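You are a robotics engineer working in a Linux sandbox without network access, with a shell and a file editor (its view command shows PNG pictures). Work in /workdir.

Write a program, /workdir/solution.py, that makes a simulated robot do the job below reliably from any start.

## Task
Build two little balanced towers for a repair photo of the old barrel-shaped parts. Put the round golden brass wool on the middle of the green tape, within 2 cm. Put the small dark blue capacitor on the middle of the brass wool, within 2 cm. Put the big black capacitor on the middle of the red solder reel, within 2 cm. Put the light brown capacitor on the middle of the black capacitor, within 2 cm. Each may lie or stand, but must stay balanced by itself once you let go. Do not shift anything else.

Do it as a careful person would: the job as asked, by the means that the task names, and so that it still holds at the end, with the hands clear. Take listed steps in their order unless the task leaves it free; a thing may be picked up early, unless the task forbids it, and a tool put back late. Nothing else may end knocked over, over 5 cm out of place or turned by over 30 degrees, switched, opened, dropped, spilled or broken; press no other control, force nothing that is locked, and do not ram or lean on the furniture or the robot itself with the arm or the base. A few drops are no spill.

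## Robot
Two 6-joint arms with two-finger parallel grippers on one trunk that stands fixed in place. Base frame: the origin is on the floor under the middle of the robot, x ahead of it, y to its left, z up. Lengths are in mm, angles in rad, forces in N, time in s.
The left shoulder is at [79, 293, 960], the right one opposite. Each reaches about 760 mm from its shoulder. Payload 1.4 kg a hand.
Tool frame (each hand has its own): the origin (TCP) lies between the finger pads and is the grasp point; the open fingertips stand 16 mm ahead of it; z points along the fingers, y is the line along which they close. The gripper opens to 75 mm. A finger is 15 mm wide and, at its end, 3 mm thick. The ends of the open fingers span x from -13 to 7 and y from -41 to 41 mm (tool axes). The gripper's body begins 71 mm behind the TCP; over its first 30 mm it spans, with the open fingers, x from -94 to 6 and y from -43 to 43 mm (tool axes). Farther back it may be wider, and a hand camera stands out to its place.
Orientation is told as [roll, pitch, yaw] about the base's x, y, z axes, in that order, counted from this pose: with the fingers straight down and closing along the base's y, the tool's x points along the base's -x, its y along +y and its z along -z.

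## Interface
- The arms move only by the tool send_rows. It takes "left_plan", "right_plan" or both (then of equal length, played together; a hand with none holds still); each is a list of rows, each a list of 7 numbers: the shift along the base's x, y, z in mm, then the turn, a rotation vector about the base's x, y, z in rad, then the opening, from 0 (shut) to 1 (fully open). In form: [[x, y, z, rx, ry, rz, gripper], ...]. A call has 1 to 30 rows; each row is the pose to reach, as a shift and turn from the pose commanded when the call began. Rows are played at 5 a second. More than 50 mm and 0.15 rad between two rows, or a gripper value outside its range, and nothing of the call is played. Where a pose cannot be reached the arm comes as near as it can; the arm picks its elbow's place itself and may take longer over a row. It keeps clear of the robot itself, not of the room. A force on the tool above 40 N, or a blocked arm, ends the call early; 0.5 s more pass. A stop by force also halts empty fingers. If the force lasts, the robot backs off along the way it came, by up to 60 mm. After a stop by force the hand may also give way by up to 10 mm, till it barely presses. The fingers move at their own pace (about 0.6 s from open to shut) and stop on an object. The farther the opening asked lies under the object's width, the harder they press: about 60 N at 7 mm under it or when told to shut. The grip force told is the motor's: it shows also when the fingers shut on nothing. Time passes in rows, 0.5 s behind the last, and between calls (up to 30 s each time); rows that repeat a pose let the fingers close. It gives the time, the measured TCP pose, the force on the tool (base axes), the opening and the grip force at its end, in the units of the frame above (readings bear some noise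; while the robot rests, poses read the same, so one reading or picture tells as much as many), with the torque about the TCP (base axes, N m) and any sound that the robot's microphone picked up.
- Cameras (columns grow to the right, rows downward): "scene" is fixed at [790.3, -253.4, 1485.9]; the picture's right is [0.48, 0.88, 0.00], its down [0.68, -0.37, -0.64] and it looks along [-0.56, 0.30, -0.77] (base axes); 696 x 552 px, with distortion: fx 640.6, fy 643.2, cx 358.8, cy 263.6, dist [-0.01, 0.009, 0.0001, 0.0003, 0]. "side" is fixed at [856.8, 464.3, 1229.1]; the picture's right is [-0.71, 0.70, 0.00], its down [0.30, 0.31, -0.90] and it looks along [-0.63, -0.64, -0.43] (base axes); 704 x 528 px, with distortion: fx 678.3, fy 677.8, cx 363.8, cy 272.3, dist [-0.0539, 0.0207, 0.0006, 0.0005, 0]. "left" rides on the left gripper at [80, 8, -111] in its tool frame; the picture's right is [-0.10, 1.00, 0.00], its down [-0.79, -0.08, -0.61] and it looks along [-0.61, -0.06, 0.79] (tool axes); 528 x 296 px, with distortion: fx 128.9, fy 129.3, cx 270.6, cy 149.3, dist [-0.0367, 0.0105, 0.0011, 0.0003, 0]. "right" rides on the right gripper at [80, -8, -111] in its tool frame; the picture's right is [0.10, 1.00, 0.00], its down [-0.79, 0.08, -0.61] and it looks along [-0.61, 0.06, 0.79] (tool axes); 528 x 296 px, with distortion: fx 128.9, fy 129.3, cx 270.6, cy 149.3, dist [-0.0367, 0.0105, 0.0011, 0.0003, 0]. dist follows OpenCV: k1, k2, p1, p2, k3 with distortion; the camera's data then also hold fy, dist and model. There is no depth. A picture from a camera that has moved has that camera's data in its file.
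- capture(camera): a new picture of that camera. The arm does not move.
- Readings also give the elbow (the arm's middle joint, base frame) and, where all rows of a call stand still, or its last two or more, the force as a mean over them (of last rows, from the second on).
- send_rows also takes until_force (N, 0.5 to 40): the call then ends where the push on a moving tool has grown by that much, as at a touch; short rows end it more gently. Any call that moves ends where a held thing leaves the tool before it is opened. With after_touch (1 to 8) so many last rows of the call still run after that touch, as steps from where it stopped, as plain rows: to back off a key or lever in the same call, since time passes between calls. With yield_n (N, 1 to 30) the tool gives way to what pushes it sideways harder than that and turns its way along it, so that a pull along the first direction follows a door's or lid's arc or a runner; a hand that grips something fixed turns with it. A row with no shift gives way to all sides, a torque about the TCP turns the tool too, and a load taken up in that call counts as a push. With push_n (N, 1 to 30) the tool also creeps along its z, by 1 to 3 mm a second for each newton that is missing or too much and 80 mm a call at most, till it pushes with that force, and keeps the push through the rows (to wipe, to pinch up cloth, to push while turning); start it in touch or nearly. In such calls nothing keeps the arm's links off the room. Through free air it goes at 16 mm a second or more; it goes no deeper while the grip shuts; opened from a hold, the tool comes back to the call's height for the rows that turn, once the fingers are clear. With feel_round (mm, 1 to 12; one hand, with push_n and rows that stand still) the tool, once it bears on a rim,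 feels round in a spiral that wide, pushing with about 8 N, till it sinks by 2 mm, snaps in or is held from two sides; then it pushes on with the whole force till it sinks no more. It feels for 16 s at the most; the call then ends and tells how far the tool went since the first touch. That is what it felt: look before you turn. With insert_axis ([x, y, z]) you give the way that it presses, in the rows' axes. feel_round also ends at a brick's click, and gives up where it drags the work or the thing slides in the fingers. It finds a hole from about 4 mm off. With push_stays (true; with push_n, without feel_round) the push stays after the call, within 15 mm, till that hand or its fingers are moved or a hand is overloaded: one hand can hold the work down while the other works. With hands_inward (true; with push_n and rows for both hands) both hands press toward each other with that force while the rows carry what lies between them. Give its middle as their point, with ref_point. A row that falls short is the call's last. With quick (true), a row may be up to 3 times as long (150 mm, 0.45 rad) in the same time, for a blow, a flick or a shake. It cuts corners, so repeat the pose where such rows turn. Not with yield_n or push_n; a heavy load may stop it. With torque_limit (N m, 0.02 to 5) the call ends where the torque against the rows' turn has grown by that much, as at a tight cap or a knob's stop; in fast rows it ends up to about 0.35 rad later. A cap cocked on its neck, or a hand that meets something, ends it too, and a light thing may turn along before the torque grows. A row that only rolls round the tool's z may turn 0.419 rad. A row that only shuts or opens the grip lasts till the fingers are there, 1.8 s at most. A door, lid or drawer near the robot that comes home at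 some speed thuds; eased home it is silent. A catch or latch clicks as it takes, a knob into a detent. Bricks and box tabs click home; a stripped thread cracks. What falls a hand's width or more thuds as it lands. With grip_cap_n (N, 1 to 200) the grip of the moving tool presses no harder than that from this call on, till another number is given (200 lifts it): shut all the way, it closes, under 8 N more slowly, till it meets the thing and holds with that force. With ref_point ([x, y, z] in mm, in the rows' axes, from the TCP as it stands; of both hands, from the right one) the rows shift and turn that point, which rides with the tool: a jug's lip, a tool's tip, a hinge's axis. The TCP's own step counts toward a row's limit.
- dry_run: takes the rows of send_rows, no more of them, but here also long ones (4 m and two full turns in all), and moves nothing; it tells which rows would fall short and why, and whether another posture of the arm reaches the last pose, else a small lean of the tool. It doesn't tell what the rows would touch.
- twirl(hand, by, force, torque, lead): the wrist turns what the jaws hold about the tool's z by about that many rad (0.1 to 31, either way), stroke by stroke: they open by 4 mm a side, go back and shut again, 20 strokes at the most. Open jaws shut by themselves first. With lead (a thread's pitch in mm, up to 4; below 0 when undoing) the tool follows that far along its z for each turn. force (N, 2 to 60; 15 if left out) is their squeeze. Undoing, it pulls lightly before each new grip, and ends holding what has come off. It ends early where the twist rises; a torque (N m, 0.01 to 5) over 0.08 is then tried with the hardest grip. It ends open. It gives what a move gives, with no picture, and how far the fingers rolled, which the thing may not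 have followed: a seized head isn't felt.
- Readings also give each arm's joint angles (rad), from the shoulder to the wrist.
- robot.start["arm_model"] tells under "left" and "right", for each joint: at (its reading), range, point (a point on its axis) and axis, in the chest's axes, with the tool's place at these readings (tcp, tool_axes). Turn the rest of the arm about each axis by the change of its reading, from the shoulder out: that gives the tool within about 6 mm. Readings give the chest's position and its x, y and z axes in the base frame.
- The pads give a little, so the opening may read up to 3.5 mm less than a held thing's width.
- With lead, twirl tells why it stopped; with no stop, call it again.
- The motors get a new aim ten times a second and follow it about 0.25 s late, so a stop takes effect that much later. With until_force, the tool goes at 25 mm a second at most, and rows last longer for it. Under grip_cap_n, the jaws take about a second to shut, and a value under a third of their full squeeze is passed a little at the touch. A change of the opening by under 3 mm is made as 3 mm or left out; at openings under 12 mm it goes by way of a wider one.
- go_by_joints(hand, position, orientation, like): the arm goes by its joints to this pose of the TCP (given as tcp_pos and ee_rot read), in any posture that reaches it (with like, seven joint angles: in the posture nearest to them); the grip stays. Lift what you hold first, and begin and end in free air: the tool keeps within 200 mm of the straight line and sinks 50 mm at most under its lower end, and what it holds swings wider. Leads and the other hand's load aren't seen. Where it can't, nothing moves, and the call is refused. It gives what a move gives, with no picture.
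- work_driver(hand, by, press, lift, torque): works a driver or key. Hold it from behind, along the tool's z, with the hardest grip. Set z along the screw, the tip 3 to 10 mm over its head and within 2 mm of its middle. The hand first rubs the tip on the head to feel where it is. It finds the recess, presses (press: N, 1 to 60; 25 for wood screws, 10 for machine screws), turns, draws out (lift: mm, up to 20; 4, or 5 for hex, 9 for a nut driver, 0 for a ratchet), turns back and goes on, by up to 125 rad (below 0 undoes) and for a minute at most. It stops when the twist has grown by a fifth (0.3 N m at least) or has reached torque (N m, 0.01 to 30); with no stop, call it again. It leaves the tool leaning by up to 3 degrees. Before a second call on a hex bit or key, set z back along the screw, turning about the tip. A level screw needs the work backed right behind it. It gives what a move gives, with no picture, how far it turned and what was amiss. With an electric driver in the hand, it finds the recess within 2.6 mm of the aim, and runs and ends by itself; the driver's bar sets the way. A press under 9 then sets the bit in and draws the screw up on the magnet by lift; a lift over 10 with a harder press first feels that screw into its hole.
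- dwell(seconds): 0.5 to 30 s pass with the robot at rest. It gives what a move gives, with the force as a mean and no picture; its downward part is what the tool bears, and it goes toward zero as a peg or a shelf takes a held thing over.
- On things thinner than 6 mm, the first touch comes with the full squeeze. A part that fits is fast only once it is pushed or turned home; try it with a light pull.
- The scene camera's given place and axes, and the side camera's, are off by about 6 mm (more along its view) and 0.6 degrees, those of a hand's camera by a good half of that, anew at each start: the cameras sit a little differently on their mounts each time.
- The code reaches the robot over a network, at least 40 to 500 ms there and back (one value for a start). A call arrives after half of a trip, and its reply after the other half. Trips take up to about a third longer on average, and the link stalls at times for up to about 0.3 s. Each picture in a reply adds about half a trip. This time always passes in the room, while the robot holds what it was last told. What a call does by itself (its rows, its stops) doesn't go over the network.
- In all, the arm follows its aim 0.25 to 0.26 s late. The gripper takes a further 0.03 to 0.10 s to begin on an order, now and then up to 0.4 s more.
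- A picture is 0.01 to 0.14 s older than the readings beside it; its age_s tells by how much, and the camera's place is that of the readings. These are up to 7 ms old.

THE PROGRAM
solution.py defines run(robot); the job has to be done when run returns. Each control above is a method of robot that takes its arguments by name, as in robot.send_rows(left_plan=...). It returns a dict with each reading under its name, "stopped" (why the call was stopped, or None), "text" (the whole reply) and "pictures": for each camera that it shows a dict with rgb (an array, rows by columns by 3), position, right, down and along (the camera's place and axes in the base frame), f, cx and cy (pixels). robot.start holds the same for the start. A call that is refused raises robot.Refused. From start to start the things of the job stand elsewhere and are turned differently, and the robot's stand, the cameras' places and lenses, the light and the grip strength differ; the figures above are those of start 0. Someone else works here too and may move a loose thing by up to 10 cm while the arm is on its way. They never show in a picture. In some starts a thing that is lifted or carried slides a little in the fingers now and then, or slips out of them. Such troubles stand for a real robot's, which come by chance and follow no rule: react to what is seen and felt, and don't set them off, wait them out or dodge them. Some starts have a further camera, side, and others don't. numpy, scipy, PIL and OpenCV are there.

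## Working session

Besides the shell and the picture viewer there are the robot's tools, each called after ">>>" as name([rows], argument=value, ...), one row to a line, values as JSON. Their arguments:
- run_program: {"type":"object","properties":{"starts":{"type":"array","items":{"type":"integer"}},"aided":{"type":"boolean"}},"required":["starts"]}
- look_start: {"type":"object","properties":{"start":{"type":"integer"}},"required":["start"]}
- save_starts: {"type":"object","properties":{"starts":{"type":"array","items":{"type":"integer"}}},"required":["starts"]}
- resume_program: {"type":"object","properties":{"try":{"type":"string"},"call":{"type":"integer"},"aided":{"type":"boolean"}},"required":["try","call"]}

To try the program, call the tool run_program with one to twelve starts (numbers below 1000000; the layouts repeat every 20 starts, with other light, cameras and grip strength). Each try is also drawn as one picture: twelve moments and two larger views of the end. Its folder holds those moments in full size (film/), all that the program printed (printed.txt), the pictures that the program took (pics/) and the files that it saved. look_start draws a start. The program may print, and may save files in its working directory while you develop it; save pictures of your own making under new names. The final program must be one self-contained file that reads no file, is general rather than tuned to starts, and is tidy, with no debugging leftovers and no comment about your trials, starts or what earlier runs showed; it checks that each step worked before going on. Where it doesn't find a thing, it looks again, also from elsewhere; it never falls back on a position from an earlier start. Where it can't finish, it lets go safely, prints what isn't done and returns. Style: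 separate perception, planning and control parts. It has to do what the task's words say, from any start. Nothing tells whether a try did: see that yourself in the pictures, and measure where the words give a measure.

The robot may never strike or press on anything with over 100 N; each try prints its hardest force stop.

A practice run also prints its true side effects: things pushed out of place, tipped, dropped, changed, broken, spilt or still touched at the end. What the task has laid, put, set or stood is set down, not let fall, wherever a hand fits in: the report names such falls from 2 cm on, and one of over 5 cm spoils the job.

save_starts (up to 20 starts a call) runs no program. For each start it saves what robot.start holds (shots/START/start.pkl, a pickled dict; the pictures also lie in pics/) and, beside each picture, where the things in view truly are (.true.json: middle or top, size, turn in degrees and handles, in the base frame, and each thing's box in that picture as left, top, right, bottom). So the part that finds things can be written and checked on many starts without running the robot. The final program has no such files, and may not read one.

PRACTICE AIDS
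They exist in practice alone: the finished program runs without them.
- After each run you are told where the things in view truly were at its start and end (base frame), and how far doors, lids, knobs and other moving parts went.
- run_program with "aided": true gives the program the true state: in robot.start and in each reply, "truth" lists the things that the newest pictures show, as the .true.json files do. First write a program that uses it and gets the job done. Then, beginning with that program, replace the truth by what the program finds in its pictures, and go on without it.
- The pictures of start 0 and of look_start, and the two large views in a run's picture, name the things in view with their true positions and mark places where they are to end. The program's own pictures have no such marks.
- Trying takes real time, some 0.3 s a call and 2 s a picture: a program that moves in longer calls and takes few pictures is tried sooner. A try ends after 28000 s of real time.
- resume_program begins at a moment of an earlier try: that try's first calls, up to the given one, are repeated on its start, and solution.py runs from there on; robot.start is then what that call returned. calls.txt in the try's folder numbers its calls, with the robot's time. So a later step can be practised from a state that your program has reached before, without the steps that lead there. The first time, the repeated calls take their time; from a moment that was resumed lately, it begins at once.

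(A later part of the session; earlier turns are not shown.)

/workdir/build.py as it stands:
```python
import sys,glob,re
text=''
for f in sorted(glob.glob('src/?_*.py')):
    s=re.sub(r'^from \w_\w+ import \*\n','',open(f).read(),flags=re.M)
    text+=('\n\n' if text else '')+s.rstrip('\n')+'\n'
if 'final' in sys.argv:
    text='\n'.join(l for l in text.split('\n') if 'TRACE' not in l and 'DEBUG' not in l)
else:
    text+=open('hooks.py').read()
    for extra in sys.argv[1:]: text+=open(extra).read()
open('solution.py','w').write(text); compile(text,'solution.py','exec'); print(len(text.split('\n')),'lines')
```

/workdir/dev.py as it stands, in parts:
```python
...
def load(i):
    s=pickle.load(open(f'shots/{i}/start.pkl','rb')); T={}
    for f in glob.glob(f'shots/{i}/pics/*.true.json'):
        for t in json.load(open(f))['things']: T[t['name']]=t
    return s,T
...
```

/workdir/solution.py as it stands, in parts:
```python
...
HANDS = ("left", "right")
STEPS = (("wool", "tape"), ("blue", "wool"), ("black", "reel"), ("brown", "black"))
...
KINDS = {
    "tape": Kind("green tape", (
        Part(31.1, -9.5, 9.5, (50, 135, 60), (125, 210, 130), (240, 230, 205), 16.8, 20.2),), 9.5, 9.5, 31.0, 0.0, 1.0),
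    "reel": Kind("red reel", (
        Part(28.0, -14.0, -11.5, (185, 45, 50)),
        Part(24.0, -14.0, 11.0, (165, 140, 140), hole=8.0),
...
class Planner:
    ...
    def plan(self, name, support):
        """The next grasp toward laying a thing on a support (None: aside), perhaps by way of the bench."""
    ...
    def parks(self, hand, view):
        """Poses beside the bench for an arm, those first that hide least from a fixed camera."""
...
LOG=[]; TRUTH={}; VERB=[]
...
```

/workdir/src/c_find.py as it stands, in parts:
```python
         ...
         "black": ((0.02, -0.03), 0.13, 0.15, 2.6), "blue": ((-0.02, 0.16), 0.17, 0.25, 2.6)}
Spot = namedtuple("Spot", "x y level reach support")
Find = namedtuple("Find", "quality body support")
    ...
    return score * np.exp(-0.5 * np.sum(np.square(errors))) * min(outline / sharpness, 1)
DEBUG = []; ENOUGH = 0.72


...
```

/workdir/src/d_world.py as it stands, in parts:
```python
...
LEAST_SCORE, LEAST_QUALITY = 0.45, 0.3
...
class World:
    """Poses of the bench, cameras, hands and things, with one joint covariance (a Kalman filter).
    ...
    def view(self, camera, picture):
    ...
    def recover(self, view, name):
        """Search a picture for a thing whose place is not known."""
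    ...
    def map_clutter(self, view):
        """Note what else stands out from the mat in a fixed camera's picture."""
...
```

```bash
cd /workdir && cat src/d_world.py src/e_plan.py
```

```text
from c_find import *
# ======================================================================================
# Perception: keeping track of hands and things
# ======================================================================================

HAND_ERROR = np.repeat([5.0, 0.05], 3)
HAND_PLAY = np.repeat([0.4, 0.003], 3)
CAMERA_ERROR = np.array([4.0, 4.0, 7.0, 0.008, 0.008, 0.008])
GRIP_ERROR = np.array([1.5, 0.5, 1.5, 0.03, 0.04, 0.02])
SLIDE = np.array([1.0, 0.05, 1.0, 0.005, 0.05, 0.005])
LEAST_SCORE, LEAST_QUALITY = 0.45, 0.3
Sighting = namedtuple("Sighting", "body fit rows noise")


class World:
    """Poses of the bench, cameras, hands and things, with one joint covariance (a Kalman filter).

    The pose of a held thing is kept in the tool frame of the hand that holds it.
    """

    NAMES = ("bench", "scene", "side", *HANDS, *KINDS)

    def __init__(self, start):
        chest = np.array(start["chest position"])
        self.kinematics = {hand: Kinematics(start["arm_model"][hand], chest) for hand in HANDS}
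        self.mounts = {hand: nominal_mount(hand) for hand in HANDS}
        self.covariance = np.zeros((6 * len(self.NAMES),) * 2)
        self.poses, self.readings, self.widths = {}, {}, {}
        self.supports, self.doubted = {}, set()
        self.held = self.holder = self.upright = self.clutter = None
        self.reset("bench", Pose(BENCH * UP, np.eye(3)), [0, 0, 8, 0, 0, 0])
        for hand in HANDS:
            self.follow(hand, start)

    def block(self, name):
        first = 6 * self.NAMES.index(name)
        return slice(first, first + 6)

    def reset(self, name, pose, spread, axes=np.eye(3)):
        part, root = self.block(name), block_diag(axes, axes) * spread
        self.poses[name] = pose
        self.covariance[part] = self.covariance[:, part] = 0
        self.covariance[part, part] = root @ root.T

    def loosen(self, name, spread):
        self.covariance[self.block(name), self.block(name)] += np.diag(np.square(spread))

    def surprise(self, rows, innovation, noise):
        return innovation @ np.linalg.solve(rows @ self.covariance @ rows.T + noise, innovation)

    def update(self, rows, innovation, noise):
        total = rows @ self.covariance @ rows.T + noise * max(1.0, self.surprise(rows, innovation, noise) / 8)
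        gain = np.linalg.solve(total, rows @ self.covariance).T
        self.covariance -= gain @ total @ gain.T
        for name, change in zip(self.NAMES, (gain @ innovation).reshape(-1, 6)):
            if name in self.poses:
                self.poses[name] = self.poses[name].nudged(change)

    def follow(self, hand, reply):
        """Move a hand as its readings tell. What was learnt of their error fades with the way gone."""
        axes = Rot.from_euler("xyz", reply[f"{hand}_ee_rot"]).as_matrix() @ FINGERS_DOWN
        reading, part = Pose(np.array(reply[f"{hand}_tcp_pos"], float), axes), self.block(hand)
        if hand in self.readings:
            way, angle = np.linalg.norm(reading.minus(self.readings[hand]).reshape(2, 3), axis=1)
            kept = np.exp(-0.5 * np.repeat([way / 300 + angle / 2, way / 700 + angle / 2.2], 3) ** 2)
            self.poses[hand] = reading.nudged(kept * self.poses[hand].minus(self.readings[hand]))
            self.covariance[part] *= kept[:, None]
            self.covariance[:, part] *= kept
            self.loosen(hand, np.hypot(np.sqrt(1 - kept ** 2) * HAND_ERROR, HAND_PLAY))
        else:
            self.reset(hand, reading, HAND_ERROR)
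        self.readings[hand], self.widths[hand] = reading, reply[f"{hand}_gripper_width"]

    # ---- where things are

    def knows(self, name):
        return name in self.supports and name not in self.doubted

    def body(self, name):
        return Body(name, self.poses[self.holder] @ self.poses[name] if name == self.held else self.poses[name])

    def bodies(self, *left_out):
        return [self.body(name) for name in KINDS if (self.knows(name) or name == self.held) and name not in left_out]

    def tower(self, name):
        """A thing and all that lies under it."""
        return [name, *self.tower(self.supports.get(name))] if name else []

    def level(self, support):
        """Height of a thing's top, or of the bench."""
        return self.poses["bench"].p[2] + sum(KINDS[name].below + KINDS[name].above for name in self.tower(support))

    def rest(self, body, support, spread):
        """Take a body to lie level on a support (None: the bench); a capacitor lies on one of eight flats."""
        name, pose = body
        roll = FACET * np.round(roll_of(pose) / FACET)
        pose = resting(name, *pose.p[:2], self.level(support), yaw_of(pose), roll).pose
        self.reset(name, pose, [spread, spread, 100, 0.008, 0.008, spread / 25])
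        self.supports[name] = support
        rows = np.zeros((1, len(self.covariance)))
        rows[0, [self.block(name).start + 2, self.block("bench").start + 2]] = 1, -1
        self.update(rows, np.zeros(1), np.array([[0.3 ** 2]]))

    def take(self, hand, name):
        """The jaws have shut on a thing, which centres and squares it."""
        tool, pose = self.poses[hand], self.poses[name]
        heading, lean, _ = tool_angles(tool.R)
        askew = wrap(yaw_of(pose) - heading, np.pi / 2) if KINDS[name].length else 0.0
        axes = tool_axes(heading, lean).T @ turn(UP, -askew) @ pose.R
        self.held, self.holder, self.upright = name, hand, UP @ pose.R
        self.reset(name, Pose((pose.p - tool.p) @ tool.R * [1, 0, 1], axes), GRIP_ERROR)
        del self.supports[name]

    def level_lean(self):
        """The lean of the tool at which the held thing is level."""
        x, _, z = self.poses[self.held].R @ self.upright
        return np.arctan2(-x, -z)

    def let_go(self, support):
        """The held thing has left the hand. It counts as lying on the support once it is seen there."""
        body, self.held = self.body(self.held), None
        self.rest(body, support, 3.0)
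        self.doubted.add(body.name)

    # ---- what pictures tell

    def camera(self, name):
        return self.poses[name] @ self.mounts[name] if name in HANDS else self.poses[name]

    def view(self, camera, picture):
        view = View(camera, picture)
        if camera not in self.poses:
            self.reset(camera, view.pose, CAMERA_ERROR, view.pose.R)
        view.pose = self.camera(camera)
        for hand in HANDS:
            if hand == camera:
                view.hide_gripper(self.poses[hand], self.widths[hand])
            else:
                view.hidden |= view.arm_mask(self.kinematics[hand], self.poses[hand], self.widths[hand])
        return view

    def sight(self, view, name):
        """Fit a thing in a picture, within the doubt about it and about the camera."""
        body, kind, others = self.body(name), KINDS[name], self.bodies(name)
        rows = np.zeros((6, len(self.covariance)))
        if name == self.held:
            rows[:, self.block(name)] = np.kron(np.eye(2), self.poses[self.holder].R)
        else:
            rows[:, self.block(name)], rows[:, self.block(view.camera)] = np.eye(6), -np.eye(6)
            rows[:3, self.block(view.camera)][:, 3:] = np.cross(np.eye(3), body.pose.p - self.poses[view.camera].p)
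        distance, pixel = np.linalg.norm(body.pose.p - view.pose.p), view.pixel_size(body.pose.p)
        along = (body.pose.p - view.pose.p) / distance
        across = np.cross(view.pose.R[:, 1], along)
        across /= np.linalg.norm(across)
        moves = block_diag([across, np.cross(along, across), along], body.pose.R.T)[:6 if kind.length else 5]
        rows = moves @ rows
        floor = np.diag(kind.roughness * np.array([0.18 * pixel] * 2 + [0.012 * distance] + [0.025] * 3)[:len(moves)])
        prior = rows @ self.covariance @ rows.T + (floor / kind.roughness) ** 2
        to_pixels = (view.project(body.pose.p + moves[:2, :3]) - view.project(body.pose.p)).T
        spread = to_pixels @ prior[:2, :2] @ to_pixels.T
        reach, start = int(min(3.2 * np.sqrt(np.linalg.eigvalsh(spread)[1]), 60)), None
        if reach > 3:
            shifts = np.mgrid[-reach:reach + 1, -reach:reach + 1].reshape(2, -1)[::-1].T
            scores = match(view, body, reach, others).ravel() - 0.015 * (shifts @ np.linalg.inv(spread) * shifts).sum(1)
            start = prior[:, :2] @ np.linalg.solve(to_pixels @ prior[:2, :2], shifts[scores.argmax()])
        result = fit(view, body, moves, prior, others, start, name == self.held)
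        if result is None:
            return None
        sighting = Sighting(Body(name, result.pose), result, rows, result.covariance + floor ** 2)
        surprise = self.surprise(rows, result.amounts, sighting.noise)
        TRACE(self, view, name, result, surprise)
        return sighting if result.score > LEAST_SCORE and surprise < 30 else None

    def second_thoughts(self, view, name, first):
        """Allow that a thing was shifted, rolled or taken the wrong way round; gives the best sighting."""
        before, pose = (dict(self.poses), self.covariance.copy()), self.poses[name]
        options = [(first, before, 0.8)] if first else []
        turns = [turn(UP, FACET * count) for count in (0, -1, 1)] + [turn([1, 0, 0], np.pi)]
        for change in turns[:4 if KINDS[name].length else 1]:
            self.poses, self.covariance = dict(before[0]), before[1].copy()
            if name == self.held:
                self.poses[name] = Pose(pose.p, pose.R @ change)
                self.loosen(name, 5 * SLIDE)
            else:
                self.rest(Body(name, Pose(pose.p, pose.R @ change)), self.supports[name], 6.0)
            sighting = self.sight(view, name)
            if sighting and sighting.fit.score > LEAST_SCORE + 0.1:
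                options.append((sighting, (self.poses, self.covariance), 0.9 if change is turns[0] else 1.0))
        best, (self.poses, self.covariance) = None, before
        if options:
            misfits = compare(view, [option[0].body for option in options], self.bodies(name), name == self.held)
            best, (self.poses, self.covariance), _ = options[np.argmin(misfits * [option[2] for option in options])]
        if name == self.held:
            self.upright = self.upright @ pose.R.T @ self.poses[name].R
        return best

    def observe(self, view, wanted=(), thorough=()):
        """Take in a picture. Gives the things seen; a wanted one that should show and does not is doubted."""
        seen = set()
        for name in KINDS:
            if name not in self.supports and (name != self.held or view.camera != self.holder):
                continue
            view.pose, body = self.camera(view.camera), self.body(name)
            if (view.pixel_size(body.pose.p) > KINDS[name].radius / 3.5
                    or share_in_sight(view, body, self.bodies(name), name == self.held) < 0.35):
                continue
            sighting = self.sight(view, name)
            if name in thorough or (name in wanted and not sighting):
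                sighting = self.second_thoughts(view, name, sighting)
            if sighting:
                self.update(sighting.rows, sighting.fit.amounts, sighting.noise)
                self.doubted.discard(name)
                seen.add(name)
            elif name in wanted and name != self.held:
                self.doubted.add(name)
        view.pose = self.camera(view.camera)
        return seen

    def recover(self, view, name):
        """Search a picture for a thing whose place is not known."""
        others, last = self.bodies(name), self.poses.get(name)
        spots = tiles(WORK_AREA, 50 if view.camera in HANDS else 125, self.level(None))
        spots = [spot for spot in spots if view.pixel_size(np.array(spot[:3])) < KINDS[name].radius / 4]
        spots += [Spot(*other.pose.p[:2], self.level(other.name), KINDS[other.name].radius, other.name)
                  for other in others if other.name != self.held and name not in self.tower(other.name)
                  and KINDS[other.name].radius > KINDS[name].radius and last]
        finds = search(view, name, spots, others, FACET * np.array([0, -1, 1] if last else [0]), self.uncluttered)
        finds = [find for find in finds if find.quality > LEAST_QUALITY]
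        if not finds:
            return False
        near = [np.exp(-np.sum((find.body.pose.p - last.p) ** 2) / 150 ** 2) if last else 1 for find in finds]
        best = finds[np.argmax([find.quality * (1 + share) for find, share in zip(finds, near)])]
        self.rest(best.body, best.support, 30.0)
        sighting = self.sight(view, name)
        if sighting:
            self.update(sighting.rows, sighting.fit.amounts, sighting.noise)
            self.doubted.discard(name)
        else:
            self.doubted.add(name)
        view.pose = self.camera(view.camera)
        return self.knows(name)

    def map_clutter(self, view):
        """Note what else stands out from the mat in a fixed camera's picture."""
        mat = cv2.medianBlur(view.rgb.astype(np.uint8), 61)
        odd = np.log((cv2.GaussianBlur(view.rgb, (0, 0), 1) + 8) / (mat + 8.0)).max(2) > 0.45
        for body in self.bodies():
            low, high = np.maximum(np.array(view.box(body)) + [[-3], [4]], 0).astype(int)
            odd[low[1]:high[1], low[0]:high[0]] = False
        self.clutter = view, odd & (view.hidden == 0)

    def uncluttered(self, body, margin=0.0):
        if self.clutter is None:
            return True
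        view, odd = self.clutter
        pose, grow = self.poses[view.camera], margin / view.pixel_size(body.pose.p)
        view.pose = pose
        low, high = np.maximum(np.array(view.box(body)) + [[-grow], [grow + 1]], 0).astype(int)
        window = odd[low[1]:high[1], low[0]:high[0]]
        return window.sum() * view.pixel_size(body.pose.p) ** 2 < 60
def TRACE(*a): pass
from d_world import *
# ======================================================================================
# Planning: which hand, which grasp, which way
# ======================================================================================

LEANS = np.radians(np.arange(-20, 41, 5))
HEADINGS = np.arange(36) * np.pi / 18
HOVER, SAFE_GAP, RELAY_COST = 60.0, 20.0, 3.0
TIP_CORNERS, PAD_MIDDLE = np.array([(6.0, 0.0, 16.0), (-10.0, 0.0, 16.0)]), -1.0
BEAM_FRONT, BEAM_TOP = 175.0, 870.0
# Where a thing is to go: onto a support or a place on the bench, at one of some headings with their costs.
Target = namedtuple("Target", "support place headings costs")
Plan = namedtuple("Plan", "cost hand lean heading target")


def grasp(name, centre, heading, lean):
    """Tool poses that hold a thing at this place, with the fingertips just above its foot."""
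    kind, axes = KINDS[name], tool_axes(heading, lean)
    height = 0.3 * kind.radius + np.max(-axes[..., 2, :] @ TIP_CORNERS.T, -1) - kind.below
    along = (height + PAD_MIDDLE * axes[..., 2, 0]) / -axes[..., 2, 2]
    return Pose(centre - PAD_MIDDLE * axes[..., 0] - along[..., None] * axes[..., 2], axes)


def opening_for(name):
    return 2 * KINDS[name].radius + (18 if KINDS[name].length else 25)


def barrier(value, least, ample):
    return np.where(value < least, np.inf, 3 * np.clip((ample - value) / (ample - least), 0, None) ** 2)


class Planner:
    def __init__(self, world):
        self.world = world
        self.footprint = cv2.convexHull(np.float32([body.pose.p[:2] for body in world.bodies()] or [(0, 0)]))

    def clearance(self, centres, radii, left_out):
        """Least gap between some balls (last axis) and the things or the robot's beam."""
        gaps = [np.hypot(np.maximum(centres[..., 0] - BEAM_FRONT, 0), np.maximum(centres[..., 2] - BEAM_TOP, 0))]
        for name, pose in self.world.bodies(*left_out):
            kind, offset = KINDS[name], centres - pose.p
            half = max(kind.length / 2 - 4, 0)
            offset -= np.clip(offset @ pose.R[:, 2], -half, half)[..., None] * pose.R[:, 2]
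            gaps.append(np.hypot(np.maximum(np.linalg.norm(offset[..., :2], axis=-1) - kind.radius, 0),
                                 np.maximum(offset[..., 2] - kind.above, 0)))
        return (np.min(gaps, 0) - radii).min(-1)

    def strain(self, hand, tool, width, left_out):
        """Cost of tool poses and of hovering behind them: reach, joint ranges and room."""
        arm, cost = self.world.kinematics[hand], 0.0
        for pose in (tool, tool.backed(HOVER / 2), tool.backed(HOVER)):
            angles, spare = arm.solve(pose)
            room = np.minimum(angles - arm.limits[:, 0], arm.limits[:, 1] - angles).min(-1)
            gap = self.clearance(hull(pose, width), HULL[:, 4], left_out)
            cost = np.maximum(cost, barrier(spare, 8, 45) + barrier(room, 0.1, 0.3) + barrier(gap, -1, 15))
        return cost

    def table(self, hand, name, centre, support, headings, leans):
        """Cost of holding a thing at a place, for each lean (rows) and heading."""
        lean, heading = (grid.ravel() for grid in np.meshgrid(leans, headings, indexing="ij"))
        cost = self.strain(hand, grasp(name, centre, heading, lean), opening_for(name), [name, support])
        # The arm moves finest sideways, and a thing on a barrel has least room sideways.
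        askew = np.sin(heading - self.world.kinematics[hand].azimuth(centre)) ** 2
        cost += ((lean - 0.26) / 0.5) ** 2 + askew * (2.0 if support and KINDS[support].length else 0.3)
        return cost.reshape(len(leans), -1)

    def picks(self, hand, name):
        pose = self.world.poses[name]
        headings = yaw_of(pose) + np.array([0, np.pi]) if KINDS[name].length else HEADINGS
        return headings, self.table(hand, name, pose.p, self.world.supports[name], headings, LEANS)

    def destination(self, name, target):
        """Where a thing's centre is to end, and the heading from which the target's headings count."""
        place, heading = target.place, 0.0
        if target.support:
            pose = self.world.poses[target.support]
            place, heading = pose.p[:2], yaw_of(pose) if KINDS[target.support].length else 0.0
        return np.append(place, self.world.level(target.support) + KINDS[name].below), heading

    def places(self, hand, name, target, leans=LEANS):
        centre, heading = self.destination(name, target)
        return self.table(hand, name, centre, target.support, heading + target.headings, leans) + target.costs

    def target_on(self, name, support):
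        """A capacitor goes along a capacitor; so one that is to bear another is turned to suit that one."""
        if KINDS[support].length:
            turns = np.radians([0, 180]) + np.radians([[0], [-15], [15], [-35], [35], [90]])
            return Target(support, None, turns.ravel(), 10 * np.abs(np.sin(turns.ravel())))
        target = Target(support, None, HEADINGS, np.zeros(len(HEADINGS)))
        rider = next((upper for upper, lower in STEPS if lower == name), None)
        if not (KINDS[name].length and self.world.knows(rider)):
            return target
        centre = self.destination(name, target)[0] + (KINDS[name].above + KINDS[rider].below) * UP
        costs = np.min([self.table(hand, rider, centre, name, HEADINGS, LEANS)
                        + np.minimum(self.picks(hand, rider)[1].min(1, keepdims=True), RELAY_COST)
                        for hand in HANDS], (0, 1))
        return target._replace(costs=np.minimum(np.minimum(costs, np.roll(costs, len(HEADINGS) // 2)), 12))

    def free_places(self, name):
        """Bare places between where the things first lay, so surely on the bench; the roomiest first."""
        scored = []
        for spot in tiles(WORK_AREA, 25, self.world.level(None)):
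            body = resting(name, *spot[:3])
            inside = cv2.pointPolygonTest(self.footprint, spot[:2], True)
            room = float(self.clearance(body.pose.p[None], KINDS[name].radius, [name]))
            if inside > 5 and room > 25 and self.world.uncluttered(body, 30):
                scored.append((min(room, 70) + min(inside, 40), body.pose.p[:2]))
        places = []
        for _, place in sorted(scored, key=lambda item: -item[0]):
            if all(np.linalg.norm(place - other) > 45 for other in places):
                places.append(place)
        return places[:6]

    def direct(self, name, target):
        """The cheapest way to bring a thing to a target in one grasp, so at one lean."""
        plans = []
        for hand in HANDS:
            headings, picks = self.picks(hand, name)
            costs = picks.min(1) + self.places(hand, name, target).min(1)
            row = costs.argmin()
            plans.append(Plan(costs[row], hand, LEANS[row], headings[picks[row].argmin()], target))
        return min(plans, key=lambda plan: plan.cost)

    def plan(self, name, support):
        """The next grasp toward laying a thing on a support (None: aside), perhaps by way of the bench."""
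        plans, target = [], self.target_on(name, support) if support else None
        if target:
            plans.append(self.direct(name, target))
            if plans[0].cost < RELAY_COST + target.costs.min():
                return plans[0]
            finals = [self.places(hand, name, target).min(1, keepdims=True) for hand in HANDS]
        for place in self.free_places(name):
            stop = Target(None, place, HEADINGS, np.zeros(len(HEADINGS)))
            if target:
                costs = np.min([self.places(hand, name, stop) + final for hand, final in zip(HANDS, finals)], (0, 1))
                costs = np.minimum(costs, np.roll(costs, len(HEADINGS) // 2) if KINDS[name].length else costs.min())
                stop = stop._replace(costs=costs + RELAY_COST)
            plans.append(self.direct(name, stop))
        return min((plan for plan in plans if np.isfinite(plan.cost)), key=lambda plan: plan.cost, default=None)

    def release(self, target, heading, lean):
        """The tool pose at which the held thing rests on a target."""
        centre, zero = self.destination(self.world.held, target)
        axes = tool_axes(zero + heading, lean)
        return Pose(centre - axes @ self.world.poses[self.world.held].p, axes)

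    def landing(self, target):
        """Cost, heading and lean for setting the held thing down: as level as can be."""
        world = self.world
        tilts = np.radians([0, -5, 5, -10, 10, -20, 20, -35, 35])
        leans = np.clip(world.level_lean() + tilts, LEANS[0], LEANS[-1] + 0.05)
        costs = self.places(world.holder, world.held, target, leans)
        costs += ((leans - world.level_lean())[:, None] / 0.07) ** 2
        row, column = np.unravel_index(costs.argmin(), costs.shape)
        return costs[row, column], target.headings[column], leans[row]

    def refuge(self):
        """The handiest place on the bench for the held thing."""
        here = self.world.body(self.world.held).pose.p[:2]
        targets = [Target(None, place, HEADINGS, np.linalg.norm(place - here) / 60)
                   for place in self.free_places(self.world.held)]
        return min(targets, key=lambda target: self.landing(target)[0], default=None)

    def route(self, hand, goal, width):
        """Legs of poses that swing round the arm's base to a goal, no higher than is needed to pass clear."""
        world, arm = self.world, self.world.kinematics[hand]

        def coordinates(pose):
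            azimuth, (heading, lean, bank) = arm.azimuth(pose.p), tool_angles(pose.R)
            return [azimuth, np.linalg.norm((pose.p - arm.base)[:2]), pose.p[2], wrap(heading - azimuth), lean, bank]

        def between(first, last):
            azimuth, radius, z, heading, lean, bank = np.linspace(first, last, 120).T
            places = np.column_stack([radius * np.cos(azimuth), radius * np.sin(azimuth), z - arm.base[2]])
            return Pose(arm.base + places, tool_axes(azimuth + heading, lean, bank))

        ends = np.array([coordinates(world.poses[hand]), coordinates(goal)])
        for floor in ends[:, 2].min() + np.arange(0, 150, 12):
            raised = ends.copy()
            raised[:, 2] = np.maximum(raised[:, 2], floor)
            path = between(*raised)
            gaps = self.clearance(hull(path, width), HULL[:, 4], [world.held])
            if world.held and world.holder == hand:
                load = path.p + path.R @ world.poses[world.held].p
                gaps = np.minimum(gaps, self.clearance(load[:, None], KINDS[world.held].radius + 3, [world.held]))
            needed = [gaps[end] - 1 + 0.3 * np.linalg.norm(path.p - path.p[end], axis=1) for end in (0, -1)]
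            if np.all(gaps >= np.minimum(np.minimum(*needed), SAFE_GAP)):
                break
        stops = [ends[0], *raised, ends[1]]
        return [between(first, last) for first, last in zip(stops, stops[1:]) if np.any(first != last)]

    def parks(self, hand, view):
        """Poses beside the bench for an arm, those first that hide least from a fixed camera."""
        arm, outward = self.world.kinematics[hand], 1 if hand == "left" else -1
        points = [spot[:3] for spot in tiles(WORK_AREA, 40, self.world.level(None))]
        pixels = np.clip(view.project(points), 0, view.size - 1).astype(int)
        weights = np.array([1.0 if cv2.pointPolygonTest(self.footprint, point[:2], True) > -40 else 0.1
                            for point in points])
        scored = []
        for azimuth, cost in ((0.6, 0.0), (0.3, 0.1), (0.0, 0.2), (0.95, 0.3)):
            place = arm.base + turn(UP, outward * azimuth) @ [255, 0, self.world.level(None) + 220 - arm.base[2]]
            pose = Pose(place, tool_axes(outward * azimuth, 0.0))
            hidden = view.arm_mask(arm, pose, OPEN_WIDTH)[pixels[:, 1], pixels[:, 0]] > 0
            scored.append((cost + weights @ hidden, pose))
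        return [pose for _, pose in sorted(scored, key=lambda item: item[0])]

    def lookouts(self, names):
        """Hands and poses from which to look over the bench, those near the things' last places first."""
        last = [self.world.poses[name].p for name in names if name in self.world.poses] or [np.zeros(3)]
        found = []
        for (hand, side), x, y in product((("left", 1), ("right", -1)), (400, 530), (70, 240)):
            place = np.array([x, side * y, self.world.level(None) + 115])
            pose = Pose(place, tool_axes(self.world.kinematics[hand].azimuth(place), 0.15 if x < 500 else 0.45))
            found.append((np.linalg.norm(last - place, axis=1).min(), hand, pose))
        return [item[1:] for item in sorted(found, key=lambda item: item[0])]
```

```bash
cd /workdir && cat src/f_act.py
```

```text
from e_plan import *
# ======================================================================================
# Control: moving one arm
# ======================================================================================

GRIP_FORCE, TOUCH_FORCE = 20.0, 6.0
ROW_TURN, ROWS_A_CALL = 0.1, 20


class Setback(Exception):
    """Something did not go as planned; the job is to look again and plan anew."""


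class Arm:
    """Moves a hand by shifts from where it is estimated to be."""

    def __init__(self, robot, world, hand):
        self.robot, self.world, self.hand = robot, world, hand
        self.opening = OPEN_WIDTH
        self.support_force = self.sinking_force = 0.0

    @property
    def pose(self):
        return self.world.poses[self.hand]

    @property
    def load(self):
        return self.world.held if self.world.holder == self.hand else None

    def grips(self, name):
        return abs(self.world.widths[self.hand] + 0.5 - 2 * KINDS[name].radius) < 1.5 + 0.2 * KINDS[name].radius

    def send(self, changes, **options):
        """Play rows; true if nothing stopped them."""
        rows = [[*map(float, change), self.opening / OPEN_WIDTH] for change in changes]
        try:
            reply = self.robot.send_rows(**{f"{self.hand}_plan": rows}, **options)
        except self.robot.Refused as refusal:
            raise Setback(f"a move was refused ({refusal})") from None
        self.world.follow(self.hand, reply)
        self.support_force = reply[f"{self.hand}_wrist_force"][2]
        if changes[-1][2] < -6 and not reply["stopped"]:
            self.sinking_force = self.support_force
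        if self.load and self.opening == 0 and self.world.widths[self.hand] < 1.4 * KINDS[self.load].radius:
            title = KINDS[self.load].title
            self.world.let_go(None)
            raise Setback(f"the {title} slipped out of the fingers")
        return not reply["stopped"]

    def shift(self, change, pace=10.0, **options):
        count = max(np.linalg.norm(change[:3]) / pace, np.linalg.norm(change[3:]) / ROW_TURN, 1)
        return self.send(np.linspace(0, change, min(int(np.ceil(count)), ROWS_A_CALL) + 1)[1:], **options)

    def follow(self, path):
        """Go along a dense path of poses."""
        pace, poses = 20.0 if self.load else 35.0, [Pose(*pose) for pose in zip(*path)]
        steps = [np.linalg.norm(b.minus(a).reshape(2, 3), axis=1) / (pace, ROW_TURN) for a, b in zip(poses, poses[1:])]
        progress = np.append(0, np.cumsum(np.max(steps, 1)))
        marks = np.linspace(0, progress[-1], int(np.ceil(progress[-1] + 1e-6)) + 1)
        poses = [poses[index] for index in np.searchsorted(progress, marks)]
        for first in range(0, len(poses) - 1, ROWS_A_CALL):
            if not self.send([pose.minus(poses[first]) for pose in poses[first + 1:first + ROWS_A_CALL + 1]]):
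                raise Setback(f"the {self.hand} arm was stopped on its way")

    def off(self, goal):
        """How far a goal is: ahead, sideways and up, and by how much it is turned."""
        error = goal.minus(self.pose)
        return np.append(error[:3] @ turn(UP, tool_angles(goal.R)[0]), np.linalg.norm(error[3:]))

    def settle(self, goal, tolerance, tries=8):
        """Close in on a goal; the joints stick, so it may take several steps. True once within the tolerance."""
        for _ in range(tries):
            error, off = goal.minus(self.pose), self.off(goal)
            if np.all(np.abs(off) <= tolerance):
                return True
            error[:3] = turn(UP, tool_angles(goal.R)[0]) @ (off * (np.abs(off) > 0.5 * np.array(tolerance)))[:3]
            error[3:] *= off[3] > 0.7 * tolerance[3]
            free = self.shift(error, **({"until_force": TOUCH_FORCE} if error[2] < -5 else {}))
            if error[2] < 0 and self.support_force > self.sinking_force + TOUCH_FORCE or not free and error[2] > -5:
                break
        return bool(np.all(np.abs(self.off(goal)) <= tolerance))

    def lower(self, goal):
        """Come down in small steps till the load bears lightly on what is under it; gives the gap as estimated."""
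        pushed = 0
        for _ in range(14):
            _, sideways, up, _ = self.off(goal)
            rise = self.support_force - max(self.sinking_force, 0.5)
            if up > 2 or pushed >= 2 or rise > (2.2 if up > -4 else 4.5):
                break
            pushed += up > -1
            self.shift(np.append(goal.R[:, 1] * sideways * (abs(sideways) > 0.6 and up < -1.5) - 2 * UP, np.zeros(3)))
        return -self.off(goal)[2]

    def set_fingers(self, opening):
        self.opening = float(min(opening, OPEN_WIDTH))
        self.send(np.zeros((3, 6)), grip_cap_n=GRIP_FORCE)

    def back_off(self, distance):
        self.shift(self.pose.backed(distance).minus(self.pose))


# ======================================================================================
# Control: the job
# ======================================================================================

TRIES_A_STEP, NEAR_MIDDLE = 7, 14.0
ROUGH, CLOSE, FINE = (4.0, 3.0, 4.0, 0.05), (2.5, 1.5, 2.0, 0.035), (2.5, 0.8, 2.0, 0.035)


class Job:
    def __init__(self, robot):
        self.robot, self.world = robot, World(robot.start)
        self.arms = {hand: Arm(robot, self.world, hand) for hand in HANDS}
        self.fixed_cameras = [camera for camera in ("scene", "side") if camera in robot.start["pictures"]]
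        self.planner = self.parks = None
        self.unsettled, self.faint = set(), {}

    def begin(self):
        """Find the things in the first pictures, put the arms aside and measure how the hand cameras sit."""
        world, pictures = self.world, self.robot.start["pictures"]
        scene = world.view("scene", pictures["scene"])
        for name in KINDS:
            world.recover(scene, name)
        world.map_clutter(scene)
        self.planner = Planner(world)
        self.parks = {hand: self.planner.parks(hand, scene) for hand in HANDS}
        for hand in HANDS:
            shots = [(View(hand, pictures[hand]), world.widths[hand])]
            self.travel(hand, self.parks[hand][0])
            world.mounts[hand] = fit_mount(hand, shots + [(self.capture(hand), world.widths[hand])])

    def capture(self, camera):
        return self.world.view(camera, self.robot.capture(camera=camera)["pictures"][camera])

    def travel(self, hand, goal):
        arm = self.arms[hand]
        if np.any(np.abs(arm.off(goal)) > (15, 15, 15, 0.15)):
            for leg in self.planner.route(hand, goal, max(arm.opening, self.world.widths[hand])):
                arm.follow(leg)

    # ---- looking

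    def look(self, camera, wanted=(), thorough=()):
        """Take a picture in, and search it for wanted things that are not where they were."""
        world, view = self.world, self.capture(camera)
        if world.held and world.holder == camera:
            world.loosen(world.held, SLIDE)
            wanted = [*wanted, world.held]
        seen = world.observe(view, wanted, thorough)
        return seen | {name for name in KINDS if name in wanted and name != world.held
                       and not world.knows(name) and world.recover(view, name)}

    def outlooks(self, missing):
        """Cameras to look with, the arms having been put in place for each."""
        for choice in range(2):
            for hand in HANDS:
                self.travel(hand, self.parks[hand][choice])
            yield from self.fixed_cameras
        for hand, pose in self.planner.lookouts(missing):
            other = HANDS[1 - HANDS.index(hand)]
            self.travel(other, self.parks[other][0])
            self.travel(hand, pose)
            yield hand

    def survey(self):
        """Check where each thing is; look from elsewhere for those that do not show."""
        missing = set(KINDS)
        for camera in self.outlooks(missing):
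            missing -= self.look(camera, missing, self.unsettled & missing)
            missing |= {name for name in KINDS if not self.world.knows(name)}
            if not missing:
                break
        self.unsettled.clear()
        for hand in HANDS:
            self.travel(hand, self.parks[hand][0])

    def confirm(self, hand, name, thorough=False):
        """See that a thing is there. One that shows only to the fixed cameras is taken on their word."""
        world = self.world
        place = world.poses[name].p
        if name in self.faint and np.linalg.norm(self.faint[name] - place) < 8:
            self.look(hand)
        elif not any(name in self.look(camera, [name], [name] * thorough) for camera in [hand, *self.fixed_cameras]):
            self.faint[name] = place
            raise Setback(f"the {KINDS[name].title} does not show where it was")
        return np.linalg.norm(world.poses[name].p - place) < 15

    # ---- handling

    def pick(self, name, plan):
        world, arm = self.world, self.arms[plan.hand]

        def goal():
            pose = world.poses[name]
            askew = wrap(yaw_of(pose) - plan.heading, np.pi) if KINDS[name].length else 0.0
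            return grasp(name, pose.p, plan.heading + askew, plan.lean)

        arm.opening = opening_for(name)
        self.travel(plan.hand, goal().backed(HOVER))
        for distance in (35, 14, 0):
            if not self.confirm(plan.hand, name, distance == 35) or arm.off(goal())[3] > 0.45:
                raise Setback(f"the {KINDS[name].title} has been moved")
            arm.settle(goal().backed(distance), CLOSE if distance < 20 else ROUGH)
        self.look(plan.hand)
        if not arm.settle(goal(), CLOSE) and np.any(np.abs(arm.off(goal())) > ROUGH):
            raise Setback(f"the fingers do not get round the {KINDS[name].title}")
        arm.set_fingers(0)
        self.unsettled.add(name)
        if not arm.grips(name):
            arm.set_fingers(opening_for(name))
            raise Setback(f"the fingers missed the {KINDS[name].title}")
        world.take(plan.hand, name)
        self.faint.pop(name, None)
        self.look(plan.hand, thorough=[name])
        arm.back_off(42)

    def bring(self, target):
        """Carry the held thing to just above a target, following the target if it is moved."""
        hand = self.world.holder
        for _ in range(4):
            cost, heading, lean = self.planner.landing(target)
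            if not np.isfinite(cost):
                break
            self.travel(hand, self.planner.release(target, heading, lean).backed(36))
            level = self.world.level_lean()
            if not target.support:
                self.look(hand)
            elif not self.confirm(hand, target.support):
                continue
            if abs(self.world.level_lean() - level) < 0.1:
                return heading, lean
        raise Setback(f"the {KINDS[self.world.held].title} cannot be brought to its place")

    def put(self, target):
        world, arm, name = self.world, self.arms[self.world.holder], self.world.held
        narrow = bool(target.support and KINDS[target.support].length)

        def goal(gap=0.0):
            return self.planner.release(target, heading, lean).shifted(gap * UP)

        def check():
            """Look again; false if the support has been moved or the load has swung in the fingers."""
            if target.support:
                return self.confirm(arm.hand, target.support) and abs(world.level_lean() - level) < 0.15
            self.look(arm.hand)
            return abs(world.level_lean() - level) < 0.15

        for attempt in range(5):
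            heading, lean = self.bring(target)
            level = world.level_lean()
            for gap, tolerance in [(15, CLOSE), (5, CLOSE)] + [(4, FINE)] * narrow:
                arm.settle(goal(gap), tolerance)
                if not check():
                    break
            else:
                arm.settle(goal(4), FINE if narrow else CLOSE)
                arm.lower(goal())
                if check() and np.all(np.abs(arm.off(goal())[:3]) < (6, 1.8 + 0.3 * attempt if narrow else 5, 8)):
                    break
            arm.back_off(25)
        else:
            raise Setback(f"the {KINDS[name].title} does not come to rest in its place")
        arm.set_fingers(opening_for(name))
        world.let_go(target.support)
        arm.back_off(45)
        self.look(arm.hand, [name], [name])

    def clear_up(self):
        """After a setback: set down what is held, and get the hands up."""
        for _ in range(3):
            try:
                for arm in self.arms.values():
                    if arm.pose.p[2] < self.world.level(None) + 90:
                        arm.back_off(30 if arm.load else 50)
                    if arm.load:
                        self.put(self.planner.refuge())
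                return
            except Setback as setback:
                print(f"Setback: {setback}.")

    def stands(self, name, support):
        world = self.world
        return (world.knows(name) and world.knows(support) and world.supports[name] == support
                and np.linalg.norm((world.poses[name].p - world.poses[support].p)[:2]) < NEAR_MIDDLE)

    def work_on(self, name, support):
        """One grasp toward a step: first of anything that lies in its way, else of the thing itself."""
        world = self.world
        for other in KINDS:
            if other != name and world.knows(other) and world.supports[other] in (name, support):
                name, support = other, None
        plan = self.planner.plan(name, support)
        if plan is None:
            raise Setback(f"no grasp brings the {KINDS[name].title} to its place")
        self.pick(name, plan)
        self.put(plan.target)

    def next_step(self, tries):
        for name, support in STEPS:
            ready = all(self.stands(*step) for step in STEPS if step[0] == support)
            if (ready and not self.stands(name, support) and tries[name] < TRIES_A_STEP
                    and self.world.knows(name) and self.world.knows(support)):
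                return name, support
        return None

    def carry_out(self):
        tries = dict.fromkeys(KINDS, 0)
        for _ in range(TRIES_A_STEP * len(STEPS)):
            try:
                self.survey()
                step = self.next_step(tries)
                if step is None:
                    return
                tries[step[0]] += 1
                self.work_on(*step)
            except Setback as setback:
                print(f"Setback: {setback}.")
                self.clear_up()

    def report(self):
        for name, support in STEPS:
            state = "Done" if self.stands(name, support) else "NOT DONE"
            print(f"{state}: the {KINDS[name].title} on the middle of the {KINDS[support].title}.")


def run(robot):
    job = Job(robot)
    job.begin()
    job.carry_out()
    job.report()
```

```bash
cd /workdir && python3 - <<'E'
import re
s=open('src/c_find.py').read()
s=s.replace("DEBUG = []; ENOUGH = 0.72\n","DEBUG = []\n")
s=s.replace('Spot = namedtuple("Spot"','ENOUGH = 0.72\nSpot = namedtuple("Spot"')
open('src/c_find.py','w').write(s)
s=open('src/d_world.py').read()
s=s.replace("LEAST_SCORE, LEAST_QUALITY = 0.45, 0.3","LEAST_SCORE, LEAST_QUALITY = 0.45, 0.25")
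open('src/d_world.py','w').write(s)
E
python3 build.py && cat dev.py && cat > t_smoke.py <<'E'
import sys,pickle,time
import solution as S
from solution import *
st=pickle.load(open(f'shots/{sys.argv[1]}/start.pkl','rb'))
S.LOG.append(0)
w=World(st); t=time.time()
v=w.view('scene',st['pictures']['scene'])
for n in KINDS: print(n,w.recover(v,n),w.poses.get(n) and w.poses[n].p,'%.1f'%(time.time()-t))
w.map_clutter(v); p=Planner(w)
for h in HANDS: print(p.parks(h,v)[0].p)
for n,s in STEPS:
    t=time.time(); r=p.plan(n,s); print('%.1f'%(time.time()-t))
print('\n'.join(VERB))
E
OMP_NUM_THREADS=1 python3 t_smoke.py 1
```

```text
1495 lines
import sys; sys.path.insert(0,'src')
import pickle,json,glob,numpy as np,cv2
np.set_printoptions(precision=2,suppress=True,linewidth=200)
SH={'tape':'insulating tape','reel':'reel of solder wire','wool':'brass wool','black':'big black capacitor','blue':'dark blue capacitor','brown':'bulged brown capacitor'}
def load(i):
    s=pickle.load(open(f'shots/{i}/start.pkl','rb')); T={}
    for f in glob.glob(f'shots/{i}/pics/*.true.json'):
        for t in json.load(open(f))['things']: T[t['name']]=t
    return s,T
def tpose(T,n):
    t=T[SH[n]]; c=np.array(t['centre'],float); y=np.radians(t['yaw']); cs,sn=np.cos(y),np.sin(y)
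    off={'reel':(-10.5,-7.5),'black':(2,0),'blue':(1.7,0),'brown':(0,0)}.get(n,(0,0))
    c[:2]+=[cs*off[0]-sn*off[1],sn*off[0]+cs*off[1]]
    c[2]+={'tape':.5,'wool':-2.3}.get(n,0)
    return c,y
def sheet(ims,path,cols=4,w=480):
    ims=[cv2.resize(np.clip(i,0,255).astype(np.uint8),(w,w//3),interpolation=cv2.INTER_NEAREST) for i in ims]
    while len(ims)%cols: ims.append(ims[0]*0)
    cv2.imwrite(path,np.vstack([np.hstack(ims[i:i+cols]) for i in range(0,len(ims),cols)])[...,::-1])
def truebody(T,n):
    from a_head import Pose,lying,KINDS
    from b_see import Body
    c,y=tpose(T,n)
    if T[SH[n]]['foot_top_z'][0]==780: c[2]=780+KINDS[n].below
    return Body(n,Pose(c,lying(y) if KINDS[n].length else np.eye(3)))
tape True [482.3   1.3 791.5] 0.5
reel True [422.1 108.6 793.9] 3.8
wool True [ 515.8 -114.9  791.8] 6.0
brown True [ 338.  -129.4  788.7] 7.9
black True [329.2  74.2 790.8] 10.0
blue True [318.5 -25.4 787.4] 12.6
[270.6 444.  999.4]
[ 270.6 -444.   999.4]
PLAN wool tape ('right', 'cost 0.1 lean 20 head 20', 'tape') call 1
0.0
PLAN blue wool ('right', 'cost 0.3 lean 15 head 119', 'wool') call 1
0.0
PLAN black reel ('left', 'cost 0.3 lean 15 head -1', 'reel') call 1
0.0
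PLAN brown black ('left', 'cost 0.9 lean 20 head -84', 'black') call 1
0.0
   search tape [(0.85, '[482.4   5.8 789.5]', None)]
      tape  sc 0.93 sur  0.4 nz  9.7 [-0.  -0.  -9.5] [0.7 0.1] sd [0.  0.  1.1]
   recover tape scene True [482.3   1.3 791.5] None roll 78 true None
   search reel [(0.65, '[422.4 108.  796. ]', None), (0.16, '[414.5 105.7 796. ]', None), (0.1, '[607.9 203.7 796. ]', None), (0.07, '[ 616.9 -226.1  796. ]', None)]
      reel  sc 0.77 sur  2.7 nz 23.2 [-0.  -0.2 11.6] [ 2.4 -0.1] sd [0.1 0.1 4.4]
   recover reel scene True [422.1 108.6 793.9] None roll 92 true None
   search wool [(0.39, '[ 515.5 -115.2  791.9]', None), (0.03, '[585.7 346.6 791.9]', None), (0.02, '[681.2  -4.7 791.9]', None), (0.01, '[705.2  70.9 791.9]', None)]
      wool  sc 0.65 sur  1.4 nz 26.8 [ 0.3  0.3 24. ] [-6.  -2.2] sd [ 0.4  0.4 17.2]
   recover wool scene True [ 515.8 -114.9  791.8] None roll -110 true None
   search brown [(0.92, '[ 338.2 -129.6  788.8]', None)]
      brown sc 0.95 sur  0.1 nz  5.6 [-0.   0.1  2.6] [-0.1  0.4 -0.4] sd [0.  0.1 2.1]
   recover brown scene True [ 338.  -129.4  788.7] None roll -0 true None
   search black [(0.87, '[329.4  72.9 790.7]', None)]
      black sc 0.92 sur  3.1 nz  8.5 [-0.4  0.4 11.9] [-1.1 -1.   4.3] sd [0.2 0.1 3.2]
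   recover black scene True [329.2  74.2 790.8] None roll 0 true None
   search blue [(0.69, '[318.9 -25.7 787.8]', None), (0.16, '[581.4 137.7 787.8]', None), (0.14, '[655.9 -89.5 787.8]', None), (0.08, '[593.  -41.5 787.8]', None)]
      blue  sc 0.89 sur  1.2 nz 11.0 [ 0.4 -0.1  7.4] [-0.5 -0.   2.8] sd [0.1 0.1 3.3]
   recover blue scene True [318.5 -25.4 787.4] None roll 0 true None
PLAN wool tape ('right', 'cost 0.1 lean 20 head 20', 'tape') call 1
PLAN blue wool ('right', 'cost 0.3 lean 15 head 119', 'wool') call 1
PLAN black reel ('left', 'cost 0.3 lean 15 head -1', 'reel') call 1
PLAN brown black ('left', 'cost 0.9 lean 20 head -84', 'black') call 1
```

>>> run_program(starts=[1], aided=true)

```text
start 1: the program ran to its end; ended at 1213 s after 873 calls; force stops 0; side effects: none; picture: runs/010_start1/film.png
truly, at the start (base frame, mm): brass wool middle [512.0, -114.0, 794.0], turned -55.0 degrees; insulating tape middle [478.0, 3.0, 789.0], turned 26.0 degrees; dark blue capacitor middle [315.0, -26.0, 788.0], turned -61.0 degrees; big black capacitor middle [326.0, 73.0, 791.0], turned 178.0 degrees; reel of solder wire middle [418.0, 121.0, 794.0], turned 56.0 degrees; bulged brown capacitor middle [334.0, -127.0, 789.0], turned 95.0 degrees; pliers middle [597.0, 211.0, 788.0], turned -106.0 degrees; green penlight cell middle [590.0, 30.0, 787.0], turned -66.0 degrees; cement resistor middle [600.0, -320.0, 784.0], turned -20.0 degrees; white penlight cell middle [598.0, -32.0, 787.0], turned -138.0 degrees; soldering iron cord middle [663.0, -471.0, 786.0]; test socket switch middle [320.0, -800.0, 690.0], turned to 12.0 degrees (shut -12.0, open 12.0); flux brush middle [685.0, 200.0, 788.0], turned -77.0 degrees;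 spare cord plug middle [475.0, -804.0, 787.0], turned -90.0 degrees
truly, at the end (base frame, mm): brass wool middle [471.0, -3.0, 813.0], turned -33.0 degrees; insulating tape middle [478.0, 3.0, 789.0], turned 26.0 degrees; dark blue capacitor middle [473.0, -5.0, 836.0], turned -40.0 degrees; big black capacitor middle [384.0, 69.0, 791.0], turned 138.0 degrees; reel of solder wire middle [418.0, 121.0, 794.0], turned 56.0 degrees; bulged brown capacitor middle [356.0, 50.0, 789.0], turned -37.0 degrees; dusting brush middle [587.0, 440.0, 788.0], turned -89.0 degrees; cement resistor middle [598.0, -333.0, 784.0], turned -18.0 degrees; sponge middle [560.0, 640.0, 796.0]; soldering iron cord middle [663.0, -471.0, 786.0]; pliers middle [597.0, 211.0, 788.0], turned -106.0 degrees
truly, parts that move: test socket switch turns from -12 (shut) to 12 (open) degrees: 12 at the start, 12 to 12 on the way, 12 at the end; soldering station switch turns from -12 (shut) to 12 (open) degrees: -12 at the start, -12 to -12 on the way, -12 at the end; desk fan speed dial turns from 0 (shut) to 120 (open) degrees: 0 at the start, 0 to 0 on the way, 0 at the end; desk fan vanes turns from 0 (shut) to 180 (open) degrees: 0 at the start, 0 to 0 on the way, 0 at the end; temperature dial turns from -120 (shut) to 120 (open) degrees: -120 at the start, -120 to -120 on the way, -120 at the end; flux remover spray trigger turns from 0 (shut) to 20 (open) degrees: -0 at the start, -0 to -0 on the way, -0 at the end
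Setback: the fingers do not get round the light brown capacitor.
PLAN brown black ('left', 'cost 0.1 lean 15 head -83', 'black') call 311
Setback: the fingers do not get round the light brown capacitor.
PLAN brown black ('left', 'cost 0.1 lean 20 head -84', 'black') call 353
Setback: the fingers do not get round the light brown capacitor.
PLAN brown black ('left', 'cost 0.1 lean 20 head -84', 'black') call 395
Setback: the fingers do not get round the light brown capacitor.
PLAN brown black ('left', 'cost 0.1 lean 20 head -84', 'black') call 437
   let go brown est [ 6.   0.4 -6.1] true [-50.2   5.  -50. ] tilt 180 held [-12.6  -1.3  51. ] call 489
   recover brown left True [374.5 136.  788.2] None roll -45 true [374. 139. 789.]
   laid brown est [-52.3   5.  -50.4] true [-50.2   5.  -50. ] tilt 180 roll -45 known True
PLAN brown black ('left', 'cost 0.0 lean 15 head -34', 'black') call 493
   recover black left False
   recover black left True [558.3 355.  790.2] None roll 45 true [415.3 110.  819. ]
Setback: the light brown capacitor does not come to rest in its place.
   let go brown  held [-8.  -1.5 45.6] call 644
   laid brown  roll -45 known True
   recover black scene False
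   recover black side True [ 600.1 -310.6  790.2] None roll -45 true [382.5  70.3 791. ]
PLAN black reel ('right', 'cost 0.8 lean 25 head -19', 'reel') call 650
Setback: the fingers missed the big black capacitor.
PLAN black reel ('right', 'cost 0.8 lean 25 head -21', 'reel') call 679
Setback: the fingers do not get round the big black capacitor.
PLAN black reel ('right', 'cost 0.8 lean 25 head -17', 'reel') call 708
Setback: the fingers do not get round the big black capacitor.
   recover black side False
   recover black scene False
PLAN black reel ('right', 'cost 0.8 lean 25 head -23', 'reel') call 755
Setback: the fingers do not get round the big black capacitor.
   recover black side False
   recover black scene False
   recover black side False
PLAN black reel ('right', 'cost 0.8 lean 25 head -18', 'reel') call 799
Setback: the fingers do not get round the big black capacitor.
PLAN black reel ('right', 'cost 0.8 lean 25 head -17', 'reel') call 840
Setback: the fingers do not get round the big black capacitor.
Done: the brass wool on the middle of the green tape.
Done: the dark blue capacitor on the middle of the brass wool.
NOT DONE: the big black capacitor on the middle of the red reel.
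NOT DONE: the light brown capacitor on the middle of the big black capacitor.
cpu 235
```

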